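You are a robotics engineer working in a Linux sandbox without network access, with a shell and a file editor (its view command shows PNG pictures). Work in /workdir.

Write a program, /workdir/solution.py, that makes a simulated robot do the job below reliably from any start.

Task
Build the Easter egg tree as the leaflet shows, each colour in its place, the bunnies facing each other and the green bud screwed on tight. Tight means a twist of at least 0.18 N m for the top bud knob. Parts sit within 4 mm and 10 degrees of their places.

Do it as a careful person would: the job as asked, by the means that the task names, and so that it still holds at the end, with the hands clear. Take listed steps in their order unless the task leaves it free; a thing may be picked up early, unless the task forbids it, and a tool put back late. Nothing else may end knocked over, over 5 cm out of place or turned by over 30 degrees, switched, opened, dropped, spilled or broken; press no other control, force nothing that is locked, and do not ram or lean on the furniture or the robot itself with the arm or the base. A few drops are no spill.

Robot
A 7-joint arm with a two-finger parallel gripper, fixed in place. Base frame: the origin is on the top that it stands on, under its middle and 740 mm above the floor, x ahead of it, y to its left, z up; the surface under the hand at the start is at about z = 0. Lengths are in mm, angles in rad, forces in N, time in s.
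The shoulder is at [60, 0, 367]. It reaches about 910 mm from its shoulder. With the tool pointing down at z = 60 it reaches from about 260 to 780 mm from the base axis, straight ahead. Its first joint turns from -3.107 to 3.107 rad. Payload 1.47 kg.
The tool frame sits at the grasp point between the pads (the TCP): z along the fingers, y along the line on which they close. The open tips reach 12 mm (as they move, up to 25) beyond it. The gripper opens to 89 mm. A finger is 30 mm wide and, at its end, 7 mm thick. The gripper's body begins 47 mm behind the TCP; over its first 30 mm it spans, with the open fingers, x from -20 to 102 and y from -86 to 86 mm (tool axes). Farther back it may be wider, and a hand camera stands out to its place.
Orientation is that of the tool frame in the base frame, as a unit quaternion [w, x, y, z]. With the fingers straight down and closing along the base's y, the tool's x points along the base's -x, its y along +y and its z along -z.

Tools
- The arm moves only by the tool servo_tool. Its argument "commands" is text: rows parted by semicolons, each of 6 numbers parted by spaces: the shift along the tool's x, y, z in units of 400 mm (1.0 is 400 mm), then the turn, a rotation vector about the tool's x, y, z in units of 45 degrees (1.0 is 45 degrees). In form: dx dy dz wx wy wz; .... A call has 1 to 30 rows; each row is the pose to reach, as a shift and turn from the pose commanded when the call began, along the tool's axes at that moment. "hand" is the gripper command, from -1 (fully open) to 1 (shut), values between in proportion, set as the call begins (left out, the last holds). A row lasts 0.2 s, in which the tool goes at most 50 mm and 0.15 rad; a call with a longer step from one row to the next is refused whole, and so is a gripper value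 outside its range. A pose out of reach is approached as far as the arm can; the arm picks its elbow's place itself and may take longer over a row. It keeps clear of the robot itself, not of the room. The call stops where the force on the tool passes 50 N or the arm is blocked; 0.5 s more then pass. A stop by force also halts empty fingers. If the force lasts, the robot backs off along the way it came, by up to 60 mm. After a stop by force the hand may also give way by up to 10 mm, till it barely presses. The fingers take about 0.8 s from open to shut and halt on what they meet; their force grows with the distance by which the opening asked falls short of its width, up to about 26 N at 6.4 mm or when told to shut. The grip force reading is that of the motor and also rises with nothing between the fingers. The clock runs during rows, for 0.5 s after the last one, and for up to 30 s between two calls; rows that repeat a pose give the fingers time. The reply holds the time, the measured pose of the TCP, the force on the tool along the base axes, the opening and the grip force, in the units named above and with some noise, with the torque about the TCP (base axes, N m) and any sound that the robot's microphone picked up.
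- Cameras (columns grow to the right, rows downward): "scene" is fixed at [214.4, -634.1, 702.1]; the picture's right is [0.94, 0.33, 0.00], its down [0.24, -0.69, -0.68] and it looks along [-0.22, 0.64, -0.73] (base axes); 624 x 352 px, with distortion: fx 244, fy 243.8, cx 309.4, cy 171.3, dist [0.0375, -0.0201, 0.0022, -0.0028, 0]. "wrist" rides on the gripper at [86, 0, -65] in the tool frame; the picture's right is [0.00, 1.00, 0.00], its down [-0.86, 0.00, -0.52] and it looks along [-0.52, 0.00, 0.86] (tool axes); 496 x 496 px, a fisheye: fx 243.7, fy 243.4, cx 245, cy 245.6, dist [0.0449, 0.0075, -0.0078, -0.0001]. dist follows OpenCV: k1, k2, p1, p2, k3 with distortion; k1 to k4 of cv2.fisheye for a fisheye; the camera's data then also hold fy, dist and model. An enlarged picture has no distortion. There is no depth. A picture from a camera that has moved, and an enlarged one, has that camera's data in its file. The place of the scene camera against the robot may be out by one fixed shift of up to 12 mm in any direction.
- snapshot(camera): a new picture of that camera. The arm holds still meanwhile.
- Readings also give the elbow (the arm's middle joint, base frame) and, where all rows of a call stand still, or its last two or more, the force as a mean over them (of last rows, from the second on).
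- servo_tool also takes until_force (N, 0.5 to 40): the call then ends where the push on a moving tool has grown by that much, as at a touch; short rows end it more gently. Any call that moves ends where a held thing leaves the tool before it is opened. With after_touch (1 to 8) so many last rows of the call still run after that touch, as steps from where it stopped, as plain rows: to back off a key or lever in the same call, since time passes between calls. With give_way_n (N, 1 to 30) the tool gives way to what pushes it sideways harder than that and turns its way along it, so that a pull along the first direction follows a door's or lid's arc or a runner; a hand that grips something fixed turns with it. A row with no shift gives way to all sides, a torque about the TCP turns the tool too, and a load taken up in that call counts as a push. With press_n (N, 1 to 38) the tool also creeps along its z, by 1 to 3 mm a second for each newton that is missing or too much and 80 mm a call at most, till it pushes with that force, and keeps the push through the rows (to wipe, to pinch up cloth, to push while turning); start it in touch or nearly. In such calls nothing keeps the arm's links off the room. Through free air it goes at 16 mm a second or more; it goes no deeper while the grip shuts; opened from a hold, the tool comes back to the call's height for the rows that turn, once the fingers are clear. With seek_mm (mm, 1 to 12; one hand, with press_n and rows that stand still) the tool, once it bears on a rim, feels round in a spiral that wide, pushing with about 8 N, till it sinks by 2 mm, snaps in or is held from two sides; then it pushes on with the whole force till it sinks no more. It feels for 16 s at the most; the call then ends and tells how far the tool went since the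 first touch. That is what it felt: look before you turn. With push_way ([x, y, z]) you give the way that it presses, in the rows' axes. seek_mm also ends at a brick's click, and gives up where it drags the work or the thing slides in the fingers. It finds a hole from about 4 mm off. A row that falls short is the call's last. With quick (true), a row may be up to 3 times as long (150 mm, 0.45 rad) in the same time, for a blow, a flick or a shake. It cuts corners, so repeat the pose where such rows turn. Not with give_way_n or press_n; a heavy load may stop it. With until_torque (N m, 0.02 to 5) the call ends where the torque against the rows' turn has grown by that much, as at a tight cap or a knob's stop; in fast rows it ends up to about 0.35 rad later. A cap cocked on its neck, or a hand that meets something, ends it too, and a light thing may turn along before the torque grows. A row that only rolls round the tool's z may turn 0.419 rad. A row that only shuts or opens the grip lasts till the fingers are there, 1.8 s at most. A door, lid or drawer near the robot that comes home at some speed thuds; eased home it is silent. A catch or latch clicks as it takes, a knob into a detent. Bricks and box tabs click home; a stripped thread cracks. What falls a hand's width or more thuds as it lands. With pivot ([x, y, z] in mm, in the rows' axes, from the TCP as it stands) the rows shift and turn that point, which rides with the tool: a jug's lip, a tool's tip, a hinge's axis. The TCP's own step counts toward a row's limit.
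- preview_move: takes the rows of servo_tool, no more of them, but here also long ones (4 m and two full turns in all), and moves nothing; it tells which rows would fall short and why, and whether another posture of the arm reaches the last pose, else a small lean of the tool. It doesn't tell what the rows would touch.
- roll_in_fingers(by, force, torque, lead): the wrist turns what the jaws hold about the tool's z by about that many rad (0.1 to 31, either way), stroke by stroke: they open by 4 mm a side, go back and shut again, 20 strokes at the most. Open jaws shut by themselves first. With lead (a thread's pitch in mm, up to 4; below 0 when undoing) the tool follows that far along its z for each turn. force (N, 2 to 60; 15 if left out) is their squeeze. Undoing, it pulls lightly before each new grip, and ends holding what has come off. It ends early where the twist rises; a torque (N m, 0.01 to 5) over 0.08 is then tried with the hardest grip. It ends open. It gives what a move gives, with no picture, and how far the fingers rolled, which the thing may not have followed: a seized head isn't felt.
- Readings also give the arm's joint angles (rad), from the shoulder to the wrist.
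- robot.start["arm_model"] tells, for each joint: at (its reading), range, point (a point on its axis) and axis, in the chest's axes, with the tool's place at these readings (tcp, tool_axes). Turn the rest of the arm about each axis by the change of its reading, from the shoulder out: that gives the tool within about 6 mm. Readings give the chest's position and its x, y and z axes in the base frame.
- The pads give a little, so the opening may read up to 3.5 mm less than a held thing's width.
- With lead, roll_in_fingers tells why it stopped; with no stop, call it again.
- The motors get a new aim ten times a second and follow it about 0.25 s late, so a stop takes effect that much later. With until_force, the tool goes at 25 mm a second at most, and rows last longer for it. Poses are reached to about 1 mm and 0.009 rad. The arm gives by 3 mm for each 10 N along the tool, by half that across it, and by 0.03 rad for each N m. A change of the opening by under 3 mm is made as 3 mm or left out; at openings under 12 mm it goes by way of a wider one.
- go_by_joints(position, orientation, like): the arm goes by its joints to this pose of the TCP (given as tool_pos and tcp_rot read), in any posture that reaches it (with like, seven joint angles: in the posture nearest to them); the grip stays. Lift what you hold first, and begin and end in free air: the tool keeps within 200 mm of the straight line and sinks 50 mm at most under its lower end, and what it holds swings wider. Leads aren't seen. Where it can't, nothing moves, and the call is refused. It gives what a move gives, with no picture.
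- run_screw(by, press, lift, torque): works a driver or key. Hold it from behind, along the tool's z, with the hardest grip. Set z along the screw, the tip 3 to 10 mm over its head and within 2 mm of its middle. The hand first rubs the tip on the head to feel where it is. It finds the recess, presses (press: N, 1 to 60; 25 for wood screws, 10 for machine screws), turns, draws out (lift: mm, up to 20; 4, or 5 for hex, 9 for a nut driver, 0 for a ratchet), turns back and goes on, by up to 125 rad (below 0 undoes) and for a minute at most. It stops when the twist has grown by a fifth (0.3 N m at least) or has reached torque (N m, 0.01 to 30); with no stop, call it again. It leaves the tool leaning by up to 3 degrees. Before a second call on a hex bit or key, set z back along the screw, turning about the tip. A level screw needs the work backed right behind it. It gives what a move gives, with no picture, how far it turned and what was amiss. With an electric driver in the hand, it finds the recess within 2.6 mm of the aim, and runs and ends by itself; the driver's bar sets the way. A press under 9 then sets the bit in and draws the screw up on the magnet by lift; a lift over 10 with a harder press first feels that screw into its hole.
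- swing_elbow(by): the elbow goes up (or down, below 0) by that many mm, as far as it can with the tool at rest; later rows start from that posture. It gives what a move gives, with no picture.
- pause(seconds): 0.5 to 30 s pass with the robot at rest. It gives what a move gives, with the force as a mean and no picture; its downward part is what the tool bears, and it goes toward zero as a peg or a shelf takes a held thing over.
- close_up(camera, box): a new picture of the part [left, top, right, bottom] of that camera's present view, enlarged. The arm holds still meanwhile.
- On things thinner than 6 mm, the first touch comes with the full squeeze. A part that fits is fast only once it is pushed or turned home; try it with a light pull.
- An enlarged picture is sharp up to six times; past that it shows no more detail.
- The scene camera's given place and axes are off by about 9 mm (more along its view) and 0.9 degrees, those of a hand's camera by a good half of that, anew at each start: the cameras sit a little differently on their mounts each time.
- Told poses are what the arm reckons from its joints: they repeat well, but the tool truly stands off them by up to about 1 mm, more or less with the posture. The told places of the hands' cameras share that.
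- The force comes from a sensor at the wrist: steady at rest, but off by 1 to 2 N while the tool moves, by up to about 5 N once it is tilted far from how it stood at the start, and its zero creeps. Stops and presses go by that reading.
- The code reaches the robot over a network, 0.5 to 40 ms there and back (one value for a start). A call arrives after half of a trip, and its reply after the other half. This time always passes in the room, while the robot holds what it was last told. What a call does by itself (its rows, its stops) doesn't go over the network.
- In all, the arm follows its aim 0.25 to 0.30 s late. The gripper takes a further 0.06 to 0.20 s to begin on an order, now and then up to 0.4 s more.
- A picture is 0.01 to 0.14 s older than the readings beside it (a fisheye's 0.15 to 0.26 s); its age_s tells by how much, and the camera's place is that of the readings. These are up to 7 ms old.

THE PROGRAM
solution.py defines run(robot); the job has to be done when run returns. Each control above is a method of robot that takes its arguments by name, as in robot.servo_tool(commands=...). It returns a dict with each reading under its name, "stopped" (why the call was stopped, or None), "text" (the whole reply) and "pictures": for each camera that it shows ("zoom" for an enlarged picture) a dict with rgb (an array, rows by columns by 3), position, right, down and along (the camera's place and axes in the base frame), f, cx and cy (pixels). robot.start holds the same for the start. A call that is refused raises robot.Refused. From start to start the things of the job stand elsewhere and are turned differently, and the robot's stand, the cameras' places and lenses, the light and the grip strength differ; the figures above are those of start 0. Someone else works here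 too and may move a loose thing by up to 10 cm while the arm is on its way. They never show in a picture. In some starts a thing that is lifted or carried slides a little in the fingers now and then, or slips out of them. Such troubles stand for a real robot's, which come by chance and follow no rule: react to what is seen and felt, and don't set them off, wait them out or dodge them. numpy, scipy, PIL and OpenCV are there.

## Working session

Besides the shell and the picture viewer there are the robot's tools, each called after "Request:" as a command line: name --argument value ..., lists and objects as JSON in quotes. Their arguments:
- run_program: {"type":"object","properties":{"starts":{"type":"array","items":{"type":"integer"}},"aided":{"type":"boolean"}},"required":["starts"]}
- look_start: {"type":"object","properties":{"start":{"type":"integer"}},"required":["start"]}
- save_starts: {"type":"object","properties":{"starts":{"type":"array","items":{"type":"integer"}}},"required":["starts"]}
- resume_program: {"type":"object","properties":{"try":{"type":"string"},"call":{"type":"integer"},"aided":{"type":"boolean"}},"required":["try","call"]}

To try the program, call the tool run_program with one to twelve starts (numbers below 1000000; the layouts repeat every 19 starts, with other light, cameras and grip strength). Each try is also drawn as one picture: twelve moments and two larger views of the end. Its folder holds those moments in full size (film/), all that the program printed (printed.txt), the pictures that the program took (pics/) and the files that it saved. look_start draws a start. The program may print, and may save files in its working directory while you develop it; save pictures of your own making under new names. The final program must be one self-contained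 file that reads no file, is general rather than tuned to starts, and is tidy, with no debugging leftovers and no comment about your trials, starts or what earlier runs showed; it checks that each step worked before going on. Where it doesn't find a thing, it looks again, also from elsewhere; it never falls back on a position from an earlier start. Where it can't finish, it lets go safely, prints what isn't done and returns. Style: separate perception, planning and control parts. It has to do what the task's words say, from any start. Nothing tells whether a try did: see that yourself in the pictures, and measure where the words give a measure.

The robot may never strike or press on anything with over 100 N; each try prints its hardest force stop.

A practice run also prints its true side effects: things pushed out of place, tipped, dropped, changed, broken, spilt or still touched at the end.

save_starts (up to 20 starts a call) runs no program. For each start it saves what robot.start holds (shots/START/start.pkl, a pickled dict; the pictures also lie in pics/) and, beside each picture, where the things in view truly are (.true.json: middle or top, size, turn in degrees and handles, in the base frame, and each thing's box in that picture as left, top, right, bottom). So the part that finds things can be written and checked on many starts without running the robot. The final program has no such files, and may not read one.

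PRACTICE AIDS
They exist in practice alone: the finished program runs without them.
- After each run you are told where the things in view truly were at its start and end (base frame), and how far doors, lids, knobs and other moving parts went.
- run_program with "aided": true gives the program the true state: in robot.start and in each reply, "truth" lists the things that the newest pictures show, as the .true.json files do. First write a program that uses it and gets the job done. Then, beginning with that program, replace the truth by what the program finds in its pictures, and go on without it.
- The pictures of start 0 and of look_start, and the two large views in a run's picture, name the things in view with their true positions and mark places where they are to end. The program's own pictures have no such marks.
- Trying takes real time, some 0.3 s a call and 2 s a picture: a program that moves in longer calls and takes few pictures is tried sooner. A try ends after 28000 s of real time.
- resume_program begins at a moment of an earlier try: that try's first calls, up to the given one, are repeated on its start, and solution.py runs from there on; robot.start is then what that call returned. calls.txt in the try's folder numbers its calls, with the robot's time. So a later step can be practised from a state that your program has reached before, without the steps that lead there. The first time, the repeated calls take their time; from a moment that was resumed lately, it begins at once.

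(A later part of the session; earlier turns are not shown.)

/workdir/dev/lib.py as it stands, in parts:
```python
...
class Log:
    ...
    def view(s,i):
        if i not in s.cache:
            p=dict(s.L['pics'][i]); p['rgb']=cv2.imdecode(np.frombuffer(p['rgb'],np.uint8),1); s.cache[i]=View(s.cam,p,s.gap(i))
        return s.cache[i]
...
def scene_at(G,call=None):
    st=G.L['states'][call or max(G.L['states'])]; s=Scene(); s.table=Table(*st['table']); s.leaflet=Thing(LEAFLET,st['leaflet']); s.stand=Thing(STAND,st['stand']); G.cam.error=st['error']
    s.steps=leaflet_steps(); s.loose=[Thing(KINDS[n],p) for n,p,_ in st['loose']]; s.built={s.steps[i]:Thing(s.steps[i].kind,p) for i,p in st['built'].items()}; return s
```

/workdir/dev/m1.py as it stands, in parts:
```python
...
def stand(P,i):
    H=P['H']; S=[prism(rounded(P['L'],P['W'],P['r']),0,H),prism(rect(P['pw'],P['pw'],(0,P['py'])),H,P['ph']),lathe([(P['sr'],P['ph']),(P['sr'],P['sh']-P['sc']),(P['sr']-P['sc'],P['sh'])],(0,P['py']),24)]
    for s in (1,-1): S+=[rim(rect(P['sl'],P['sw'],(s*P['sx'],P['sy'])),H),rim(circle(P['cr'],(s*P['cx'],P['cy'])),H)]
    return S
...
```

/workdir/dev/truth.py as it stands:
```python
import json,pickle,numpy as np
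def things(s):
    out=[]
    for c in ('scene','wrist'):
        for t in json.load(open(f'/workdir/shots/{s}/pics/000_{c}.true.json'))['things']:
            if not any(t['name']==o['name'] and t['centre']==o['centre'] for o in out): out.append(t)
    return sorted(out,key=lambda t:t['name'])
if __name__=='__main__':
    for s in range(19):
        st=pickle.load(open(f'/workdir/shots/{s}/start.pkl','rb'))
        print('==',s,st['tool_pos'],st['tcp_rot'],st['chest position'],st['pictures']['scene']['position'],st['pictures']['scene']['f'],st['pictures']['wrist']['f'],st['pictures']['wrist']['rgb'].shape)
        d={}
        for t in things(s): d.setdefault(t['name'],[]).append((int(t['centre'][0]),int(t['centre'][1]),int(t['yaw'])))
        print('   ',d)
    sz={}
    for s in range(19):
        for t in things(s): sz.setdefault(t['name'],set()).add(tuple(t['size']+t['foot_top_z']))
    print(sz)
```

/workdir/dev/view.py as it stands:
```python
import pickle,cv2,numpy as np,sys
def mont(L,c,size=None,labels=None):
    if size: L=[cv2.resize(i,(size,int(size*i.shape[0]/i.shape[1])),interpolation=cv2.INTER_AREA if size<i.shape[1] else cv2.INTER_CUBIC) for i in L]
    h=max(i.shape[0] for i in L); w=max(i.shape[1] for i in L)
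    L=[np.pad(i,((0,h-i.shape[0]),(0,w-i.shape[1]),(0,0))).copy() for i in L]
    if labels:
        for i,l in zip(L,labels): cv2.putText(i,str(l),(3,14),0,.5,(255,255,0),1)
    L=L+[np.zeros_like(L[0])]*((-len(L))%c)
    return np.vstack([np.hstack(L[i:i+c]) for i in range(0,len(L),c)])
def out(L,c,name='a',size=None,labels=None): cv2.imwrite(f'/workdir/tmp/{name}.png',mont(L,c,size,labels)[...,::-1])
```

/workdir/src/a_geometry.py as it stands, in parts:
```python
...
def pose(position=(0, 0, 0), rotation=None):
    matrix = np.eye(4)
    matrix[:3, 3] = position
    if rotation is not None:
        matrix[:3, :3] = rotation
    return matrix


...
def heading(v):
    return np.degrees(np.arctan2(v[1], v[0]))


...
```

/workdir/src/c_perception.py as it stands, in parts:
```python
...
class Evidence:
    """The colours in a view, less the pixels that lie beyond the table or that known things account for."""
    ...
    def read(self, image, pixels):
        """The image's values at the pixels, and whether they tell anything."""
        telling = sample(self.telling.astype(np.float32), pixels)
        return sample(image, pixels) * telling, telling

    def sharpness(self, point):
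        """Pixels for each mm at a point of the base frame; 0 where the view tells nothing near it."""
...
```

```bash
cd /workdir; cat src/f_job.py
```

```text
# ======================================================================================
# The job
# ======================================================================================

SURVEY_RINGS = ((350, 400, 90, 31), (420, 330, -90, 31), (380, 330, 0, 10), (350, 380, 120, 50))  # radius, height, spin, tilt
STAND_TOUR = ((0, 31, 45), (80, 58, 30), (90, 5, 15), (0, 0, 15), (-90, 5, 15), (-80, 58, 15))  # spin, tilt and gap
BUD_OPENING, SURE_TORQUE = 45.0, 1.2 * TIGHT_TORQUE
PECKS = [*circle(0.9, n=6), *circle(1.8, n=10)]


def require(condition, complaint):
    if not condition:
        raise Trouble(complaint)


class Job:
    """Looks, takes each part, seats it and checks it, in the order of the leaflet."""

    SETBACKS_IN_A_ROW, SETBACKS_IN_ALL = 8, 30

    def __init__(self, robot):
        self.arm, self.scene, self.steps = Arm(robot), Scene(), leaflet_steps()
        self.setbacks, self.chance = 0, np.random.default_rng(0)
        self.doubtful, self.failed_picks, self.reserved = [], [], None
        self.bud_grasp = self.bud_twist = None

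    def space(self, without=None):
        return Space(self.scene.things(without), self.scene.table, self.reserved)

    def missing(self):
        return [step for step in self.steps if step not in self.scene.built]

    # ---- Looking round --------------------------------------------------------------------------

    def survey(self, radius, height, spin, tilt):
        """Views of the whole workplace, from a ring high above it."""
        arm, views = self.arm, []
        azimuth, reach, _, *attitude = arm.polar
        if not self.scene.stand:
            arm.try_sweep([np.r_[azimuth, reach, height, attitude], np.r_[azimuth, radius, height, attitude]])
        if not arm.held and arm.squeeze > 3:
            arm.set_gap(arm.gap + 12)
        stops = [(-105, -90)] * (spin > 0) + [(azimuth, spin) for azimuth in np.linspace(-116, 100, 10)]
        for azimuth, spin in stops[::-1 if azimuth > 0 else 1]:
            place = np.array([azimuth, radius, height, spin, tilt, 0])
            if arm.try_travel(self.space(), from_polar(place)) if self.scene.stand else arm.try_sweep([place]):
                if not arm.held and not views:
                    arm.set_gap(WIDEST_GAP)
                views += [arm.wide_view(), arm.enlarged_view((160, 215), 90), arm.enlarged_view((330, 215), 90)]
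        require(views, "there is no place to look from")
        return views

    def tour(self, points):
        """Goes round the stand; at each stop, gives a wide view and one of these points of the stand's frame."""
        arm, frame = self.arm, self.scene.stand.pose
        for spin, tilt, gap in STAND_TOUR:
            if arm.try_travel(self.space(), viewpoint(apply(frame, (0, 0, 70)), 340, spin, tilt)):
                arm.set_gap(gap)
                yield [arm.wide_view(), arm.view_of(apply(frame, points))]

    def calibrate(self):
        arm, stand_views, finger_views = self.arm, [], []
        for views in self.tour(STAND.points):
            stand_views += views
            if arm.polar[4] > 20:
                tips = [(x, side * (arm.gap / 2 + 7), 8) for x in (-15, 15) for side in (-1, 1)]
                finger_views.append(arm.view_of(apply(arm.tool, tips)))
        require(len(stand_views) >= 6 and self.scene.calibrate(stand_views, finger_views), "the camera could not be calibrated")
        arm.camera.calibrated = True

    def look_closer(self, centre, radius):
        """Views of a patch of the table from nearby, on several sides."""
        for spin, tilt in ((0, 25), (85, 5), (-85, 5)):
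            if self.arm.try_travel(self.space(), viewpoint(centre, 220 + radius, spin, tilt)):
                yield self.arm.view_of(np.c_[circle(radius + 15, n=8), np.zeros(8)] + centre)

    def look_round(self):
        """Finds the stand, what is built on it and the parts that are still needed."""
        arm, scene, held = self.arm, self.scene, self.arm.held
        views = self.survey(*SURVEY_RINGS[0])
        if self.setbacks > 1 and scene.stand:
            views += self.survey(*SURVEY_RINGS[1 + self.setbacks % 3])
        wood = wood_colour([view for view in views if not view.wide])
        if wood is not None and not arm.camera.calibrated:
            arm.camera.wood = wood
        require(scene.find_fixtures(views), "the stand or the leaflet is not to be seen")
        if not arm.camera.calibrated:
            self.calibrate()
        self.doubtful = scene.doubts(views)
        kinds = [step.kind for step in self.missing() + self.doubtful]
        if held:
            kinds.remove(held.kind)
        closer = [view for site in scene.find_loose(views, kinds) for view in self.look_closer(*site)]
        if closer:
            scene.find_loose(views + closer, kinds)
        for step in self.doubtful:
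            at_large = [part.kind for part in scene.loose + [held] * bool(held)].count(step.kind)
            if at_large > [other.kind for other in self.missing()].count(step.kind):
                del scene.built[step]

    def close_views(self, kind, frame):
        """Views of a part that is near the hand; of a branch, the middle is enlarged."""
        if kind in BRANCHES:
            return [self.arm.wide_view(), self.arm.view_of(apply(frame, kind.points.clip(-22, 22)))]
        return [self.arm.view_of(apply(frame, kind.points))]

    # ---- Taking and carrying --------------------------------------------------------------------

    def choose(self, options):
        """The cheapest of the transfers that the arm can really reach, or None; after setbacks, others get a turn."""

        def failures(option):
            return sum(alike(option.start @ option.grasp, pick) for pick in self.failed_picks)

        options = [(option.cost + 4 * count + self.chance.uniform(0, 2 * self.setbacks), option)
                   for option in options if (count := failures(option)) < 2]
        if options:
            self.arm.unwind(self.space())
        for _, option in cheapest(options, 25):
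            ends = [(option.way_out, option.start @ option.grasp), (UP, option.goal @ option.grasp)]
            if all(self.arm.can_follow([to_polar(pose(way * 100) @ tool), to_polar(tool)]) for way, tool in ends):
                return option
        return None

    def take(self, transfer):
        """Looks closely at the part, grips it and lifts it."""
        arm, scene, part, hold = self.arm, self.scene, transfer.part, transfer.hold
        name, part.pose = part.kind.name, transfer.start
        arm.set_gap(transfer.opening)
        grasp = part.pose @ transfer.grasp
        self.failed_picks.append(grasp)
        arm.travel(self.space(), pose(transfer.way_out * HOVER) @ grasp, then=[grasp])
        views = [arm.wide_view(), arm.view_of(apply(part.pose, part.kind.points))]
        require(scene.locate(part, views, 6).support() > 0.5, f"the {name} is not where it was")
        require(self.setbacks or not scene.intruded(views[0], part.centre), f"something new lies near the {name}")
        grasp = part.pose @ transfer.grasp
        require(self.space(part).clearance(grasp, arm.gap) > 0.5, f"there is no room round the {name}")
        with arm.way_back():
            arm.settle_at(pose(transfer.way_out * HOVER * 0.8) @ grasp)
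            arm.line_to(grasp, 5, until_force=4)
            views += self.close_views(part.kind, part.pose)
            require(scene.locate(part, views, 1).support(views[-1:]) > 0.5, f"the {name} has moved")
            in_hand = inv(arm.tool) @ part.pose
            arm.set_gap(hold.width - 8)
            require(abs(arm.gap - hold.width + 1.5) < 3.5, f"the {name} is not between the fingers")
        self.failed_picks.pop()
        scene.loose.remove(part)
        arm.held = Thing(part.kind, shift(0, -apply(in_hand, hold.point)[1], 0) @ in_hand, True)
        arm.grip_gap, arm.release_gap = arm.gap, arm.gap + hold.overhang + 10
        arm.line_to(pose(transfer.way_out * HOVER * 0.6) @ arm.tool, 5)
        self.check_grip(play=0.25)

    def check_grip(self, views=None, play=0.02):
        """Finds how the part sits in the hand."""
        arm, held = self.arm, self.arm.held
        views = views or self.close_views(held.kind, arm.tool @ held.pose)
        require(self.scene.track_held(held, views, play) > 0.4, f"the {held.kind.name} has shifted in the hand")

    def carry(self, goal, rise):
        """Brings the held part to a place that is rise above goal."""
        tool = goal @ inv(self.arm.held.pose)
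        self.arm.travel(self.space(), shift(0, 0, rise) @ tool, then=[tool])

    def let_go(self, distance):
        """Opens the hand a little and lifts it clear; if one finger lies under the part, it draws back instead."""
        arm = self.arm
        arm.set_gap(arm.release_gap if arm.held else arm.gap)
        arm.held, way = None, -arm.tool[:3, 2] if abs(arm.tool[2, 1]) > 0.3 else UP
        arm.line_to(pose(way * distance) @ arm.tool, 8)

    def put_down(self, goal):
        """Sets the held part down on the table."""
        arm, held = self.arm, self.arm.held
        self.carry(goal, 40)
        with contextlib.suppress(Trouble):
            self.check_grip()
        require(self.setbacks > 2 or not self.scene.intruded(arm.wide_view(), goal[:3, 3]), "the spot is not free")
        with arm.way_back():
            arm.line_to(shift(0, 0, 20) @ goal @ inv(held.pose), 6, until_force=4)
            require(arm.feel(-UP, [2.0] * 7 + [1.0] * 20, 2.5), "the table was not felt")
        self.scene.loose.append(Thing(held.kind, settled(held.kind, goal)))
        self.let_go(50)

    def free_hand(self):
        """Puts down what is in the hand, if anything, on a roomy spot."""
        arm, held = self.arm, self.arm.held
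        if held:
            goals = resting_places(self.space(), held, arm.tool[:3, 3], arm.gap, arm.release_gap)
            require(goals, f"there is no room for the {held.kind.name}")
            self.put_down(goals[max(self.setbacks - 1, 0) % len(goals)])

    # ---- Making way -----------------------------------------------------------------------------

    def set_aside(self, part, places):
        """Moves a part to the first of the places (lists of poses on the table) that it can; returns whether it did."""
        for goals in places:
            transfer = goals and self.choose(transfers(self.space(part), part, goals, 40, TABLE_TILTS))
            if transfer:
                self.take(transfer)
                self.put_down(transfer.goal)
                return True
        return False

    def stand_aside(self, part):
        """Stands a part on a roomy spot; failing that, lays it where it is easy to stand up. Returns whether it did."""
        space = self.space(part)
        spots = space.free_spots(part.kind, part.centre)
        return (self.set_aside(part, (waiting_poses(part.kind, spot, lean) for lean in leans(part) for spot in spots))
                or not part.upright and self.set_aside(part, (lying_poses(space, part, spot) for spot in spots)))

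    def clear_out(self, balls, parts):
        """Moves those of the parts that are among these balls away; returns whether it moved any."""
        self.reserved = balls
        try:
            return sum(self.stand_aside(part) for part in in_the_way(parts, balls)) > 0
        finally:
            self.reserved = None

    def clear_way(self, ways, parts):
        """Moves parts away from one of the ways (cost, the tool's pose, its opening); returns whether it moved any."""
        rooms = [(cost, np.r_[arm_balls(tool, gap), moved_balls(shift(0, 0, 40) @ tool, HOUSING_BALLS)])
                 for cost, tool, gap in cheapest(ways, 30)]
        rooms = [(cost + 4 * count, balls) for cost, balls in rooms if (count := len(in_the_way(parts, balls)))]
        return any(self.clear_out(balls, parts) for _, balls in cheapest(rooms, 6))

    def make_way(self, step, parts):
        """Clears the way to a seat, or puts one of the parts where it is easier to take, or clears the way to one."""
        scene, seat = self.scene, self.scene.seat(step)
        bare = Space(scene.fixtures(), scene.table)
        if not seatings(self.space(), step, seat):
            return self.clear_way(seatings(bare, step, seat), scene.loose)
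        return (any(self.set_aside(part, relay_places(self.space(part), part, step, seat)) if part.upright
                    else self.stand_aside(part) for part in parts)
                or any(self.clear_way(pickings(bare, part), [other for other in scene.loose if other is not part])
                       for part in parts))

    def place_stand(self):
        """Where the stand is awkward to work at, takes it by its post and sets it down at a better place nearby."""
        arm, scene = self.arm, self.scene
        move = stand_move(scene, self.steps, max(7 - 3 * self.setbacks, 0))
        if not move:
            return
        goal, grasp = move
        self.clear_out(stand_sweep(scene.stand.pose, goal, FINGER_ROOM), scene.loose)
        require(not in_the_way(scene.loose, stand_sweep(scene.stand.pose, goal)), "something is in the stand's way")
        arm.set_gap(30)
        arm.travel(self.space(), shift(0, 0, HOVER) @ scene.stand.pose @ grasp, then=[scene.stand.pose @ grasp])
        self.check_stand()
        try:
            arm.line_to(scene.stand.pose @ grasp, 5, until_force=4)
            arm.set_gap(0)
            require(abs(arm.gap - POST_WIDTH) < 3, "the post is not between the fingers")
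            arm.line_to(shift(0, 0, 9) @ arm.tool, 2)
            arm.line_to(shift(0, 0, 9) @ goal @ grasp, 4, until_force=8)
            arm.line_to(goal @ grasp, 2)
        finally:
            arm.set_gap(30)
            frame = arm.tool @ inv(grasp)
            scene.move_stand(shift(*frame[:2, 3], scene.stand.pose[2, 3]) @ turn("z", heading(frame[:2, 0])))
            self.let_go(HOVER)
        self.check_stand()

    def check_stand(self):
        """Finds the stand anew from above its post."""
        post = apply(self.scene.stand.pose, [(*POST, STAND_TOP), (*POST, STUD_TOP)])
        views = [self.arm.wide_view(), self.arm.view_of(post)]
        require(self.scene.track_stand(views, 4) > 0.5, "the stand is not where it should be")

    # ---- Seating --------------------------------------------------------------------------------

    def line_up(self, step, symmetry):
        """Looks closely at the held part and its place, and brings the one just over the other."""
        arm, scene, held, views = self.arm, self.scene, self.arm.held, []

        def over(height, aside=0):
            return scene.seat(step) @ shift(0, 0, step.depth + height) @ symmetry @ inv(held.pose) @ shift(0, aside, 0)

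        # A branch hides the post from the camera, so the post is looked at from both sides.
        for station in ((15, 45), (15, -45)) if held.kind in BRANCHES else ((30, 0), (9, 0)):
            if not station[1] or self.space().clearance(over(*station), arm.gap, arm.load) > 5:
                arm.line_to(over(*station), 8)
                mouth = apply(scene.seat(step), [(x, y, step.depth + z) for x, y in circle(18, n=6) for z in (-25, 0)])
                part = apply(arm.tool @ held.pose, held.kind.points.clip(-22, [22, 22, 80]))
                views += [arm.wide_view(), arm.view_of(np.r_[mouth, part])]
                self.check_grip(views[-2:])
                require(scene.track_stand(views, 2) > 0.4, "the stand is not where it was")
                require(not step.support or scene.track_branch(step.support, views) > 0.4, "the branch is not where it was")
                require(min(self.space().clearance(over(height), arm.gap) for height in np.arange(-step.depth, 10, 10)) > 0,
                        f"the {held.kind.name} sits too badly in the hand")
        arm.line_to(over(9), 8)
        arm.settle_at(over(3))

    def insert(self, step):
        """Lowers the held part home by feel; where it meets a rim, it tries again a little to each side."""
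        arm, seat = self.arm, self.scene.seat(step)
        up, aligned, pecks = seat[:3, 2], arm.tool, iter(PECKS)
        # A branch rocks on the post, so an egg is home only once its end is no higher than level.
        home = min(seat[2, 3], (self.scene.stand.pose @ step.seat)[2, 3]) + THREAD_LENGTH * (step.kind is BUD)
        last_rim = seat[2, 3] + step.depth if not step.on_post or step.kind is BUD else POST_TOP

        def level():
            return (arm.tool @ arm.held.pose)[2, 3]

        force = 3
        while force < 12:
            levels = [level()]
            while levels[-1] > home - 3:
                levels.append(levels[-1] - (4 if home + 9 < levels[-1] < last_rim - 6 else 1.2))
            arm.feel(-up, -np.diff(levels), force)
            if force == 7 and level() > home + 3:
                with contextlib.suppress(Trouble):
                    self.check_grip(play=0.5)
            if level() < home + (1.8 if force < 7 else 3):
                return
            if level() < last_rim - 3.5 or force < 5:
                force += 2
            else:
                peck = next(pecks, None)
                require(peck is not None, f"the {step.kind.name} found no way in")
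                lifted = pose(up * 2.5) @ arm.tool
                arm.follow([lifted, pose(up * (lifted[2, 3] - aligned[2, 3]) + [*peck, 0]) @ aligned])
        raise Trouble(f"the {step.kind.name} is stuck on its way home")

    def tighten(self, step):
        """Screws down the bud, which is between the fingers, and measures how tight it is."""
        arm, upright = self.arm, self.scene.seat(step) @ self.bud_grasp
        arm.held, miss = None, to_vector(inv(upright) @ arm.tool)
        if norm(miss[:2]) > 1.2 or abs(miss[2]) > 4 or np.degrees(norm(miss[3:5])) > 2:
            arm.set_gap(BUD_OPENING)
            arm.settle_at(upright)
        home = shift(0, 0, -THREAD_LENGTH / 2) @ upright
        for _ in range(5):
            if arm.roll(home, BUD_OPENING, by=20, force=15, torque=TIGHT_TORQUE, lead=THREAD_LEAD):
                break
        twists = []
        while len(twists) < 3 and max(twists, default=0) < 1.6 * TIGHT_TORQUE:
            arm.roll(home, BUD_OPENING, by=1.5, force=60, torque=2 * TIGHT_TORQUE)
            twists.append(arm.twist())
        require(max(twists) > SURE_TORQUE or self.setbacks > 1, "the bud does not come tight")
        self.bud_twist = max(twists)

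    def return_to_bud(self, step):
        """Goes on with a bud that is on the post but is not screwed down yet."""
        arm, scene = self.arm, self.scene
        arm.set_gap(BUD_OPENING)
        tool = scene.seat(step) @ self.bud_grasp
        arm.travel(self.space(), shift(0, 0, HOVER) @ tool, then=[tool])
        self.check_stand()
        with arm.way_back():
            arm.line_to(scene.seat(step) @ self.bud_grasp, 5, until_force=4)
        self.tighten(step)
        self.let_go(HOVER)

    def seat(self, step, transfer):
        """Lines the held part up with its place, lowers it by feel, lets go of it and looks at it."""
        arm, scene = self.arm, self.scene
        symmetry = inv(scene.seat(step)) @ transfer.goal
        self.carry(transfer.goal, step.depth + 30)
        with arm.way_back():
            self.line_up(step, symmetry)
            with arm.way_back():
                self.insert(step)
        scene.built[step] = Thing(step.kind, scene.seat(step))
        if step.kind is BUD:
            self.bud_grasp, self.bud_twist = shift(0, 0, THREAD_LENGTH) @ symmetry @ transfer.grasp, None
            self.tighten(step)
        self.let_go(step.depth + 30 if step.on_post else 45)
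        views = [arm.wide_view(), arm.view_of(apply(scene.seat(step), step.kind.points))]
        if step.support:
            scene.track_branch(step.support, views)
        require(scene.sits(step, views) is not False, f"the {step.kind.name} does not sit at its place")

    # ---- The whole ------------------------------------------------------------------------------

    def build(self, step):
        name, seat = step.kind.name, self.scene.seat(step)
        for _ in range(5):
            parts = [part for part in self.scene.loose if part.kind is step.kind]
            require(parts, f"no {name} is to be seen")
            transfer = self.choose([option for part in parts for option in step_transfers(self.space(part), part, step, seat)])
            if transfer:
                self.take(transfer)
                self.seat(step, transfer)
                return
            if not self.make_way(step, parts):
                require(self.failed_picks, f"no {name} can be brought to its place")
                self.failed_picks.clear()
        raise Trouble(f"there is no way to bring the {name} to its place")

    def inspect(self):
        """Looks at the finished tree from all round."""
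        corners = [(x, y, z) for x in (-130, 130) for y in (-70, 110) for z in (0, 200)]
        views = [view for views in self.tour(corners) for view in views]
        require(views and self.scene.track_stand(views, 3) > 0.4, "the tree is not where it was")
        self.doubtful = self.scene.doubts(views)
        require(not self.doubtful, "not seen at their places: " + ", ".join(step.kind.name for step in self.doubtful))

    def work(self):
        with contextlib.suppress(Trouble):
            self.free_hand()
        self.look_round()
        self.free_hand()
        self.place_stand()
        for part in hemmed_in(self.scene, self.steps):
            self.stand_aside(part)
        for step in self.steps:
            if step not in self.scene.built:
                self.build(step)
                self.setbacks = 0
            if step.kind is BUD and self.bud_twist is None:
                self.return_to_bud(step)
        self.inspect()

    def finish(self):
        """Leaves the hand empty and high above the table, and tells what is not done."""
        with contextlib.suppress(Trouble):
            self.free_hand()
            if self.scene.stand:
                self.arm.unwind(self.space())
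        undone = [step.kind.name for step in self.steps if step in self.missing() + self.doubtful]
        if self.bud_twist is None or self.bud_twist <= SURE_TORQUE:
            undone.append("tightening the bud")
        print("Not done: " + ", ".join(undone) if undone else "The tree is built and the bud is tight.")

    def run(self):
        for _ in range(self.SETBACKS_IN_ALL):
            try:
                self.work()
                break
            except Trouble as trouble:
                print(f"Setback: {trouble}.")
                self.setbacks += 1
                if self.setbacks == self.SETBACKS_IN_A_ROW:
                    break
        self.finish()


def run(robot):
    Job(robot).run()
```

```bash
cd /workdir; cat src/e_control.py; cat tmp/q.py; cat dev/h_drop.py; cat dev/lib.py
```

```text
# ======================================================================================
# Control
# ======================================================================================


class Trouble(Exception):
    """A move or a check went otherwise than planned."""


class Cramped(Trouble):
    """The arm could not follow a move in the posture that it was in."""


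class Arm:
    """Moves the hand and takes its pictures. tool is the hand's pose, in the frame that the pictures are told in."""

    ROWS_A_CALL = 20

    def __init__(self, robot):
        self.robot, self.camera = robot, Camera()
        self.offset = np.zeros(3)
        self.held, self.grip_gap, self.release_gap = None, 0.0, 0.0
        self.read(robot.start)
        self.lens = self.wide_view().picture

    def read(self, reply):
        w, x, y, z = reply["tcp_rot"]
        self.told = np.array(reply["tool_pos"], float)
        self.tool = pose(self.told + self.offset, Rotation.from_quat([x, y, z, w]).as_matrix())
        self.joints = np.array(reply["joint angles"], float)
        self.gap, self.squeeze, self.torque = reply["finger_gap"], reply["grip_force"], np.array(reply["ft_torque"])
        return reply

    @property
    def polar(self):
        polar, winding = to_polar(self.tool), np.degrees(self.joints[6] + self.joints[4] * np.cos(self.joints[5]))
        polar[3] = wrap(polar[3] + winding) - winding
        return polar

    @property
    def load(self):
        return moved_balls(self.held.pose, part_balls(self.held.kind)) if self.held else None

    # ---- Pictures -------------------------------------------------------------------------------

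    def note_view(self, picture):
        view = View(self.camera, picture, self.gap, self.held)
        self.tool, self.offset = view.tool, view.tool[:3, 3] - self.told
        return view

    def wide_view(self):
        return self.note_view(self.robot.snapshot(camera="wrist")["pictures"]["wrist"])

    def enlarged_view(self, centre, half):
        size = np.array(self.lens["rgb"].shape[1::-1])
        centre = np.clip(centre, half + 1, size - half - 1)
        box = [int(value) for value in np.r_[centre - half, centre + half]]
        return self.note_view(self.robot.close_up(camera="wrist", box=box)["pictures"]["zoom"])

    def view_of(self, points, margin=6):
        """An enlarged view that takes in these points of the base frame."""
        local = apply(inv(self.tool @ self.camera.mount), points)
        pixels = project(self.lens, np.vstack([local + sign * margin * axis for sign in (-1, 1) for axis in np.eye(3)[:2]]))
        return self.enlarged_view((pixels.min(0) + pixels.max(0)) / 2, np.clip(np.ptp(pixels, axis=0).max() / 2, 42, 120))

    # ---- Moves ----------------------------------------------------------------------------------

    @staticmethod
    def rows(moves):
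        vectors = np.array([to_vector(move) for move in moves])
        for last, this in itertools.pairwise(vectors[:, 3:]):
            if norm(this - last) > np.pi:  # past half a turn, the turn goes on the same way
                this -= 2 * np.pi * unit(this)
        return ";".join(" ".join(f"{value:.6f}" for value in row) for row in vectors / np.repeat([400, np.pi / 4], 3))

    def command(self, name, **arguments):
        """Calls one of the robot's moving controls; returns why it was stopped, if it was."""
        try:
            reply = self.read(getattr(self.robot, name)(**arguments))
        except self.robot.Refused as refusal:
            raise Trouble(f"a move was refused: {refusal}") from refusal
        if self.held and (self.gap < self.grip_gap - 5 or "left the tool" in (reply["stopped"] or "")):
            lost, self.held = self.held, None
            raise Trouble(f"the {lost.kind.name} has slipped out of the hand")
        return reply["stopped"]

    def servo(self, moves, **options):
        """Runs moves that are given in the tool's frame."""
        return self.command("servo_tool", commands=self.rows(moves), **options)

    def follow(self, tools, **options):
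        """Goes through poses in free air and comes to rest at the last."""
        for first in range(0, len(tools), self.ROWS_A_CALL):
            part = tools[first:first + self.ROWS_A_CALL]
            stopped = self.servo([inv(self.tool) @ tool for tool in part + part[-1:] * 2], **options)
            if stopped:
                raise (Cramped if "robot's body" in stopped else Trouble)(f"a move was stopped: {stopped}")
            if norm(self.tool[:3, 3] - part[-1][:3, 3]) > 6:
                raise Cramped("a move fell short")

    def line_to(self, tool, step=12.0, **options):
        change = to_vector(inv(self.tool) @ tool)
        count = int(max(norm(change[:3]) / step, norm(change[3:]) / 0.06)) + 1
        self.follow([self.tool @ from_vector(change * (i + 1) / count) for i in range(count)], **options)

    def settle_at(self, tool):
        """Goes the short way to a pose. The arm ignores tiny steps, so each correction is a small hop."""
        self.line_to(tool, 6)
        for _ in range(3):
            miss = to_vector(inv(tool) @ self.tool)
            if norm(self.tool[:2, 3] - tool[:2, 3]) > 0.25 or np.degrees(norm(miss[3:])) > 0.3:
                self.follow([shift(0, 0, 2.5) @ tool, tool])

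    def raise_elbow(self):
        """The elbow drifts as the arm moves; this brings it back to where the planner expects it."""
        plain = likely_posture(self.tool)
        drop = 0 if plain is None else skeleton(plain)[1][2] - skeleton(self.joints)[1][2]
        if drop > 20:
            self.command("swing_elbow", by=float(min(drop, 400)))

    def can_follow(self, places, then=()):
        """Whether the arm can go through these polar places and then through those poses."""
        tools = [tool for a, b in itertools.pairwise([self.polar, *places]) for tool in polar_line(a, b, 160, 40)]
        try:
            reply = self.robot.preview_move(commands=self.rows([inv(self.tool) @ tool for tool in [*tools, *then]]))
        except self.robot.Refused:
            return False
        return "would fall short" not in reply

    def sweep(self, places, space=None, then=()):
        """Goes through polar places; returns whether it got there, in a posture from which the poses of then are safe."""
        legs = [polar_line(a, b, 32, 7) for a, b in itertools.pairwise([self.polar, *places])]
        tools = [tool for leg in legs for tool in leg + leg[-1:]]
        while tools:
            part = tools[:self.ROWS_A_CALL]
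            count = space.free_run(self.joints, part) if space else len(part)
            if count < len(part):  # stop early, so that the elbow can be put right first
                count -= count // 3
            if not count:
                return False
            try:
                self.follow(tools[:count])
            except Cramped:
                return False
            self.raise_elbow()
            del tools[:count]
        ahead = [tool for last in then for tool in polar_line(self.polar, to_polar(last), 15, 7)]
        return not space or space.free_run(self.joints, ahead) == len(ahead)

    def try_sweep(self, places):
        """Goes through polar places, without regard to the room, if they are in reach; returns whether it did."""
        return self.can_follow(places) and self.sweep(places)

    def take_route(self, space, goal, then=()):
        """Goes to a polar place on a free route; returns whether it got there."""
        options = itertools.islice(routes(space, self.polar, goal, self.gap, self.load), 6)
        places = next((places for places in options if self.can_follow(places, then)), None)
        return places is not None and self.sweep(places, space, then)

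    def unwind(self, space):
        """Rises into free air and, if the arm has wound itself up, takes it by its joints to a plain posture."""
        if not any(self.take_route(space, hub) for hub in hubs(self.polar)) and self.tool[2, 3] < 280:
            return
        for attempt in range(4):
            if abs(self.joints[[2, 4]]).max() < 1.3:
                return
            with contextlib.suppress(Trouble):
                for chain in unwinding_ways(space, self.joints, self.gap, self.load)[attempt:attempt + 1]:
                    for joints in chain:
                        tool = tool_at(joints)
                        x, y, z, w = Rotation.from_matrix(tool[:3, :3]).as_quat()
                        self.command("go_by_joints", position=tool[:3, 3].tolist(), orientation=[w, x, y, z],
                                     like=joints.tolist())

    def try_travel(self, space, tool, then=()):
        """Goes to a pose on a free route, if need be unwinding the wrist on the way; returns whether it did."""
        if abs(self.joints[4]) < 2.3 and self.take_route(space, to_polar(tool), then):
            return True
        for _ in range(2):
            self.unwind(space)
            before = self.joints
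            if self.take_route(space, to_polar(tool), then):
                return True
            if self.joints is before:
                break
        return False

    def travel(self, space, tool, then=()):
        if not self.try_travel(space, tool, then):
            raise Trouble("there is no free route")

    def feel(self, way, steps, force, **options):
        """Goes along a way of the base frame in these steps till something resists; returns whether it did."""
        along = self.tool[:3, :3].T @ way
        for first in range(0, len(steps), 28):
            distances = np.cumsum(steps[first:first + 28])
            if self.servo([pose(along * distance) for distance in distances], until_force=force, **options):
                return True
        return False

    def roll(self, home, opening, **options):
        """Turns what is between the fingers, then winds the open hand back to home; returns whether the twist rose."""
        stopped = self.command("roll_in_fingers", **options)
        self.set_gap(opening)
        if not self.sweep([to_polar(home)]):
            raise Trouble("the hand cannot turn back")
        self.settle_at(home)
        return "twist" in (stopped or "")

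    def twist(self):
        """Grips hard, turns on a little about the tool's axis and opens again; returns the torque that held against it."""

        def torques(move, count):
            for _ in range(count):
                self.servo(move)
                yield self.torque @ self.tool[:3, 2]

        gap, at_rest = self.gap, np.mean(list(torques([UPRIGHT] * 2, 3)))
        self.set_gap(0)
        strongest = sorted(torques([turn("z", 1.5)], 8))[:3]
        self.set_gap(gap)
        return at_rest - np.mean(strongest)

    @contextlib.contextmanager
    def way_back(self):
        """If what follows goes wrong, the hand comes straight back to where it is now."""
        tool, gap = self.tool, self.gap
        try:
            yield
        except Trouble:
            if not self.held:
                self.set_gap(max(gap, self.gap))
            self.line_to(tool, 5)
            raise

    def set_gap(self, gap):
        self.servo([UPRIGHT] * 3, hand=float(np.clip(1 - 2 * gap / WIDEST_GAP, -1, 1)))
exec(open('/workdir/dev/lib.py').read())
G=Log('054_start104'); s=scene_at(G,421)
f=[f for f in G.fits if 367<f['call']<=421 and f['who']=='find_loose'][0]
V=[G.view(i) for i,p in enumerate(G.L['pics']) if 367<p['call']<=421]; print(len(V))
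loc=s.locate
def spy(p,v,x):
    g=loc(p,v,x)
    if p.kind in BRANCHES: print('   ',p.kind.name,p.centre,p.pose[2,:3],round(heading(p.pose[:2,0])),round(g.support(),2))
    return g
s.locate=spy
t=time.time(); r=s.find_loose(V,[x.kind for x in s.steps if x not in s.built]); print(time.time()-t,r,len(s.loose))
p=[t for t in s.loose if t.kind is LONG_BRANCH][0]; print(p.centre,p.pose)
sp=Space(s.things(p),s.table); t=time.time()
for spot in sp.free_spots(p.kind,p.centre):
    T=transfers(sp,p,waiting_poses(p.kind,spot,leans(p)[0]),40,TABLE_TILTS); print(spot,len(T),time.time()-t)
    for x in T[:2]: print('  ',round(x.cost,1),x.hold.point,to_polar(x.start@x.grasp),to_polar(x.goal@x.grasp),x.opening,moved_balls(x.goal@x.grasp,finger_balls(22))[:,2].min()-2, settled(p.kind,x.goal)[:3,3]-x.goal[:3,3])

DROPS = [('blue egg', 65), ('long sleeve', 65), ('white bunny', 65), ('short sleeve', 70), ('brown bunny', -45), ('purple egg', 60), ('tulip', 70)]
def DEV_HOOK(job):
    job.look_round(); arm, scene = job.arm, job.scene; job.setbacks = 1
    for name, tilt in DROPS:
        try:
            part = next(p for p in scene.loose if p.kind.name == name and not hasattr(p, 'dropped')); space = job.space(part)
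            spots = space.free_spots(part.kind, part.centre); spots = sorted(spots, key=lambda s: -min(space.room.table.margin(s), 200))
            t = job.choose(transfers(space, part, waiting_poses(part.kind, spots[0], 0), 40, (0, -25) if tilt > 0 else (45,))); job.take(t)
            p = to_polar(t.goal @ t.grasp); p[2] = 46; p[4] = 65 if tilt > 0 else -30
            for spin in (p[3], 0, 90, -90):
                p[3] = spin
                if arm.try_travel(job.space(), from_polar(p)): break
            held = arm.held; arm.held = None; arm.set_gap(arm.gap + 12); arm.line_to(shift(0, 0, 60) @ arm.tool)
            p = Thing(held.kind, t.goal); p.dropped = 1; scene.loose.append(p); note('DROPPED', name, t.goal[:3, 3], 'from', arm.tool[2, 3])
        except Exception as e: note('dropfail', name, repr(e))
    job.SETBACKS_IN_A_ROW = 4; job.setbacks = 0
    job.run()
import glob,pickle,sys,time
sys.path.insert(0,'/workdir/dev')
for f in sorted(glob.glob('/workdir/src/[a-f]_*.py')): exec(compile(open(f).read(),f,'exec'))
from view import out
np.set_printoptions(precision=2,suppress=True,linewidth=170)
PAL=np.array([[200,170,120],[255,140,0],[110,50,20],[230,100,60],[255,0,0],[255,255,255],[120,200,100],[0,110,0],[60,120,255],[150,60,220],[255,130,190],[255,255,0],[0,0,0],[170,90,70]],float)
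def classes(v): return (v.shares(v.image)@PAL).astype(np.uint8)
def load(r): return pickle.load(open(glob.glob(f'/workdir/runs/{r}/log.pkl')[0] if '_' in r else glob.glob(f'/workdir/runs/{r}*/log.pkl')[0],'rb'))
def draw(v,things,around=()):
    im=v.picture['rgb'].copy()
    for t in things:
        o=[a for a in around if a is not t]+([] if t.kind.name=='fingers' else [Thing(fingers_kind(v.gap),UPRIGHT,True)])
        for pc,X,u,n in outline_samples(v,t,o,5):
            for p in u: cv2.circle(im,tuple((p*16).astype(int)),10,(0,255,255),-1,cv2.LINE_AA,4)
    return im
def vec(T): v=to_vector(T); v[3:]=np.degrees(v[3:]); return v
KINDS={k.name:k for k in [s.kind for s in leaflet_steps()]+[STAND,LEAFLET,ROBOT_BASE]}
class Log:
    def __init__(s,r):
        s.L=load(r); s.cam=Camera(); s.cache={}; s.fits=s.L['fits']; s.calls=s.L['calls']; s.cam.wood=s.fits[-1]['wood']; s.cam.error=s.fits[-1]['error']
    def gap(s,i):
        for n,k,r,t in s.calls[:s.L['pics'][i]['call']][::-1]:
            if 'finger_gap' in r: return r['finger_gap']
        return 88.9
    def view(s,i):
        if i not in s.cache:
            p=dict(s.L['pics'][i]); p['rgb']=cv2.imdecode(np.frombuffer(p['rgb'],np.uint8),1); s.cache[i]=View(s.cam,p,s.gap(i))
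        return s.cache[i]
    def thing(s,t,gap=None): return Thing(fingers_kind(gap) if t[0]=='fingers' else KINDS[t[0]],t[1].copy(),t[2])
    def show(s,n,last=2):
        f=s.fits[n]; s.cam.error=f['error']; around=[s.thing(t) for t in f['around']]
        return [draw(s.view(i),[s.thing(g['thing'],gap) for g in f['guesses'] if not g['views'] or i in g['views']],around) for i,gap in f['views'][-last:]]
def scene_at(G,call=None):
    st=G.L['states'][call or max(G.L['states'])]; s=Scene(); s.table=Table(*st['table']); s.leaflet=Thing(LEAFLET,st['leaflet']); s.stand=Thing(STAND,st['stand']); G.cam.error=st['error']
    s.steps=leaflet_steps(); s.loose=[Thing(KINDS[n],p) for n,p,_ in st['loose']]; s.built={s.steps[i]:Thing(s.steps[i].kind,p) for i,p in st['built'].items()}; return s
```

```bash
cd /workdir; dev/n 054_start104 | cut -c1-220 | head -50; ls runs/054_start104 runs/054_start104/film; cat dev/t_find.py; cat tmp/find_after.txt | cut -c1-250 | head -40
```

```text
== 054_start104
[99] LOOKED mount [ 4.2  5.9  1.8  0.1 -0.3 -0.3] found 19 of 19 ['bud']
[99] MOVE STAND [31.1 31.1] 12.0 !
[306] PUT DOWN short sleeve
[310] plan short sleeve  c12.4 hold (0, 0, 15) [ -1 493  27 106  63] [ 38 347  49  91  63] !
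[349] plan long branch  c12.7 hold (40, 0, 7.5) [  53  581   30 -142  -25] [ 42 381  75  27 -25] !
[367] TROUBLE in command the long branch has slipped out of the hand
[421] LOOKED mount [ 4.2  5.9  1.8  0.1 -0.3 -0.3] found 14 of 14 ['bud']
[421] TROUBLE in build no long branch can be brought to its place
[516] LOOKED mount [ 4.2  5.9  1.8  0.1 -0.3 -0.3] found 14 of 14 ['bud']
[533]  #291 locate long branch [-0.2 -0.1 -0.1 -0.  -0.   0.1] s0.64 !
[536] TROUBLE in take the long branch is not between the fingers
[635] LOOKED mount [ 4.2  5.9  1.8  0.1 -0.3 -0.3] found 13 of 14 ['bud']
[635] TROUBLE in build no long branch is to be seen
[755] LOOKED mount [ 4.2  5.9  1.8  0.1 -0.3 -0.3] found 13 of 14 ['bud']
[755] TROUBLE in build no long branch is to be seen
[874] LOOKED mount [ 4.2  5.9  1.8  0.1 -0.3 -0.3] found 13 of 14 ['bud']
[883]  #552 locate long branch [-2.3 -0.4 -0.5 -0.  -0.   0. ] s0.56 !
[890]  #553 locate long branch [-0.2 -0.1 -0.1 -0.  -0.2  0.1] s0.49 !
[892] TROUBLE in take the long branch has moved
[993] LOOKED mount [ 4.2  5.9  1.8  0.1 -0.3 -0.3] found 13 of 14 ['bud']
[993] TROUBLE in build no long branch is to be seen
[1112] LOOKED mount [ 4.2  5.9  1.8  0.1 -0.3 -0.3] found 13 of 14 ['bud']
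[1112] TROUBLE in build no long branch is to be seen
runs/054_start104:
calls.txt
film
film.png
log.pkl
notes.txt
pics
printed.txt
solution.py

runs/054_start104/film:
00_0s.png
01_38s.png
02_75s.png
03_154s.png
04_215s.png
05_303s.png
06_471s.png
07_649s.png
08_847s.png
09_1013s.png
10_1194s.png
11_1368s.png
exec(open('/workdir/dev/lib.py').read())
def scene_of(G):
    st=G.L['states'][min(G.L['states'])]; s=Scene(); s.table=Table(*st['table']); s.leaflet=Thing(LEAFLET,st['leaflet']); s.stand=Thing(STAND,st['stand']); G.cam.error=st['error']; return s
def survey_of(G): return [G.view(i) for i,_ in G.fits[0]['views']]
from truth import things as truth
def check(r,verbose=False):
    G=Log(r); s=scene_of(G); V=survey_of(G); t0=time.time(); sup={}
    loc=s.locate
    def spy(p,v,x):
        g=loc(p,v,x); sup[p]=g.support()
        if verbose: print('   ',p.kind.name,p.upright,p.centre,round(heading(p.pose[:2,0])),round(sup[p],2))
        return g
    s.locate=spy; s.find_loose(V,[x.kind for x in leaflet_steps()]); T=truth(int(glob.glob(f'/workdir/runs/{r}*')[0].split('start')[1])%19); o=[]
    for p in s.loose:
        t=min(T,key=lambda t:norm(np.array(t['centre'][:2])-p.centre[:2])); d=p.centre[:2]-t['centre'][:2]
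        dy=(heading(p.pose[:2,0])-t['yaw']+90)%p.kind.period-90 if p.kind.period and norm(d)<20 else 0
        if 2<norm(d)<20 or abs(dy)>3 or sup[p]<.8 or p.upright==(p.kind is BUD): o.append('%s%s %.0f,%.0f y%.0f s%.2f'%(p.kind.name,'' if p.upright else '(L)',*d,dy,sup[p]))
    print(r,len(s.loose),'%.0fs'%(time.time()-t0),'; '.join(o)); return G,s,V
if __name__=='__main__' and len(sys.argv)>1:
    for r in sys.argv[1:]: check(r)
052_start1 19 18s medium branch 174,-132 y0 s0.76; white bunny 11,63 y0 s0.71; brown bunny -55,-3 y0 s0.71
052_start15 19 15s white bunny 0,0 y0 s0.75
052_start18 19 16s long branch 1,-1 y0 s0.77; white bunny 1,-0 y0 s0.77; brown bunny 46,25 y0 s0.72
052_start6 19 14s white bunny -2,1 y1 s0.77; brown bunny -76,-40 y0 s0.79; pink egg -2,2 y0 s0.92; pink egg -1,2 y0 s0.99; blue egg -1,2 y0 s1.00; yellow egg -1,2 y0 s0.98; purple egg -1,2 y0 s0.98
052_start7 19 19s medium branch 0,1 y-0 s0.79; short branch 0,0 y-0 s0.72; white bunny -0,0 y-0 s0.79; brown bunny 16,78 y0 s0.79; tulip 61,22 y0 s0.73
052_start16 19 14s white bunny -1,-1 y1 s0.70; short sleeve 0,0 y0 s0.80
050_start9 19 15s medium branch 1,1 y-0 s0.69; short branch -0,-1 y0 s0.75; white bunny -1,-1 y0 s0.73; brown bunny -56,9 y0 s0.63
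050_start12 19 14s short branch -0,0 y1 s0.78
```

```bash
cd /workdir; cat > tmp/q2.py <<'E'
exec(open('/workdir/dev/lib.py').read())
G=Log('054_start104'); s=scene_at(G,421)
I=[i for i,p in enumerate(G.L['pics']) if 367<p['call']<=540]
V=[G.view(i) for i in I]
c=np.array([370.7,395.8,9.5])
ev=[Evidence(v) for v in V]
o=sorted(range(len(V)),key=lambda i:-ev[i].sharpness(c))[:6]
out([V[i].picture['rgb'] for i in o],3,'a',500)
print(s.table.frame,s.table.half,s.stand.pose[:3,3],heading(s.stand.pose[:2,0]),s.leaflet.pose[:3,3])
for t in s.loose: print(t.kind.name,t.centre)
E
python3 tmp/q2.py
```

```text
[[ -0.01  -1.     0.   287.63]
 [  1.    -0.01   0.   221.63]
 [  0.     0.     1.     0.  ]
 [  0.     0.     0.     1.  ]] [609.71 410.63] [309.62 227.02  -0.61] -110.65339382996721 [567.94 468.49   1.36]
long branch [372.34 397.51  12.16]
medium branch [265.29 526.18  10.33]
short branch [221.15 653.55   9.61]
bud [374.52 703.88  15.75]
long sleeve [ 81.87 498.85  24.48]
long sleeve [160.71 390.79  24.48]
pink egg [ 140.82 -260.73   21.65]
pink egg [361.69 -99.67  20.23]
blue egg [ 424.91 -117.94   20.23]
blue egg [ 176.98 -169.48   21.13]
yellow egg [201.34 -16.43  20.17]
yellow egg [ 419.92 -219.71   20.75]
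purple egg [ 251.81 -142.08   19.88]
purple egg [416.76 -23.64  19.87]
```

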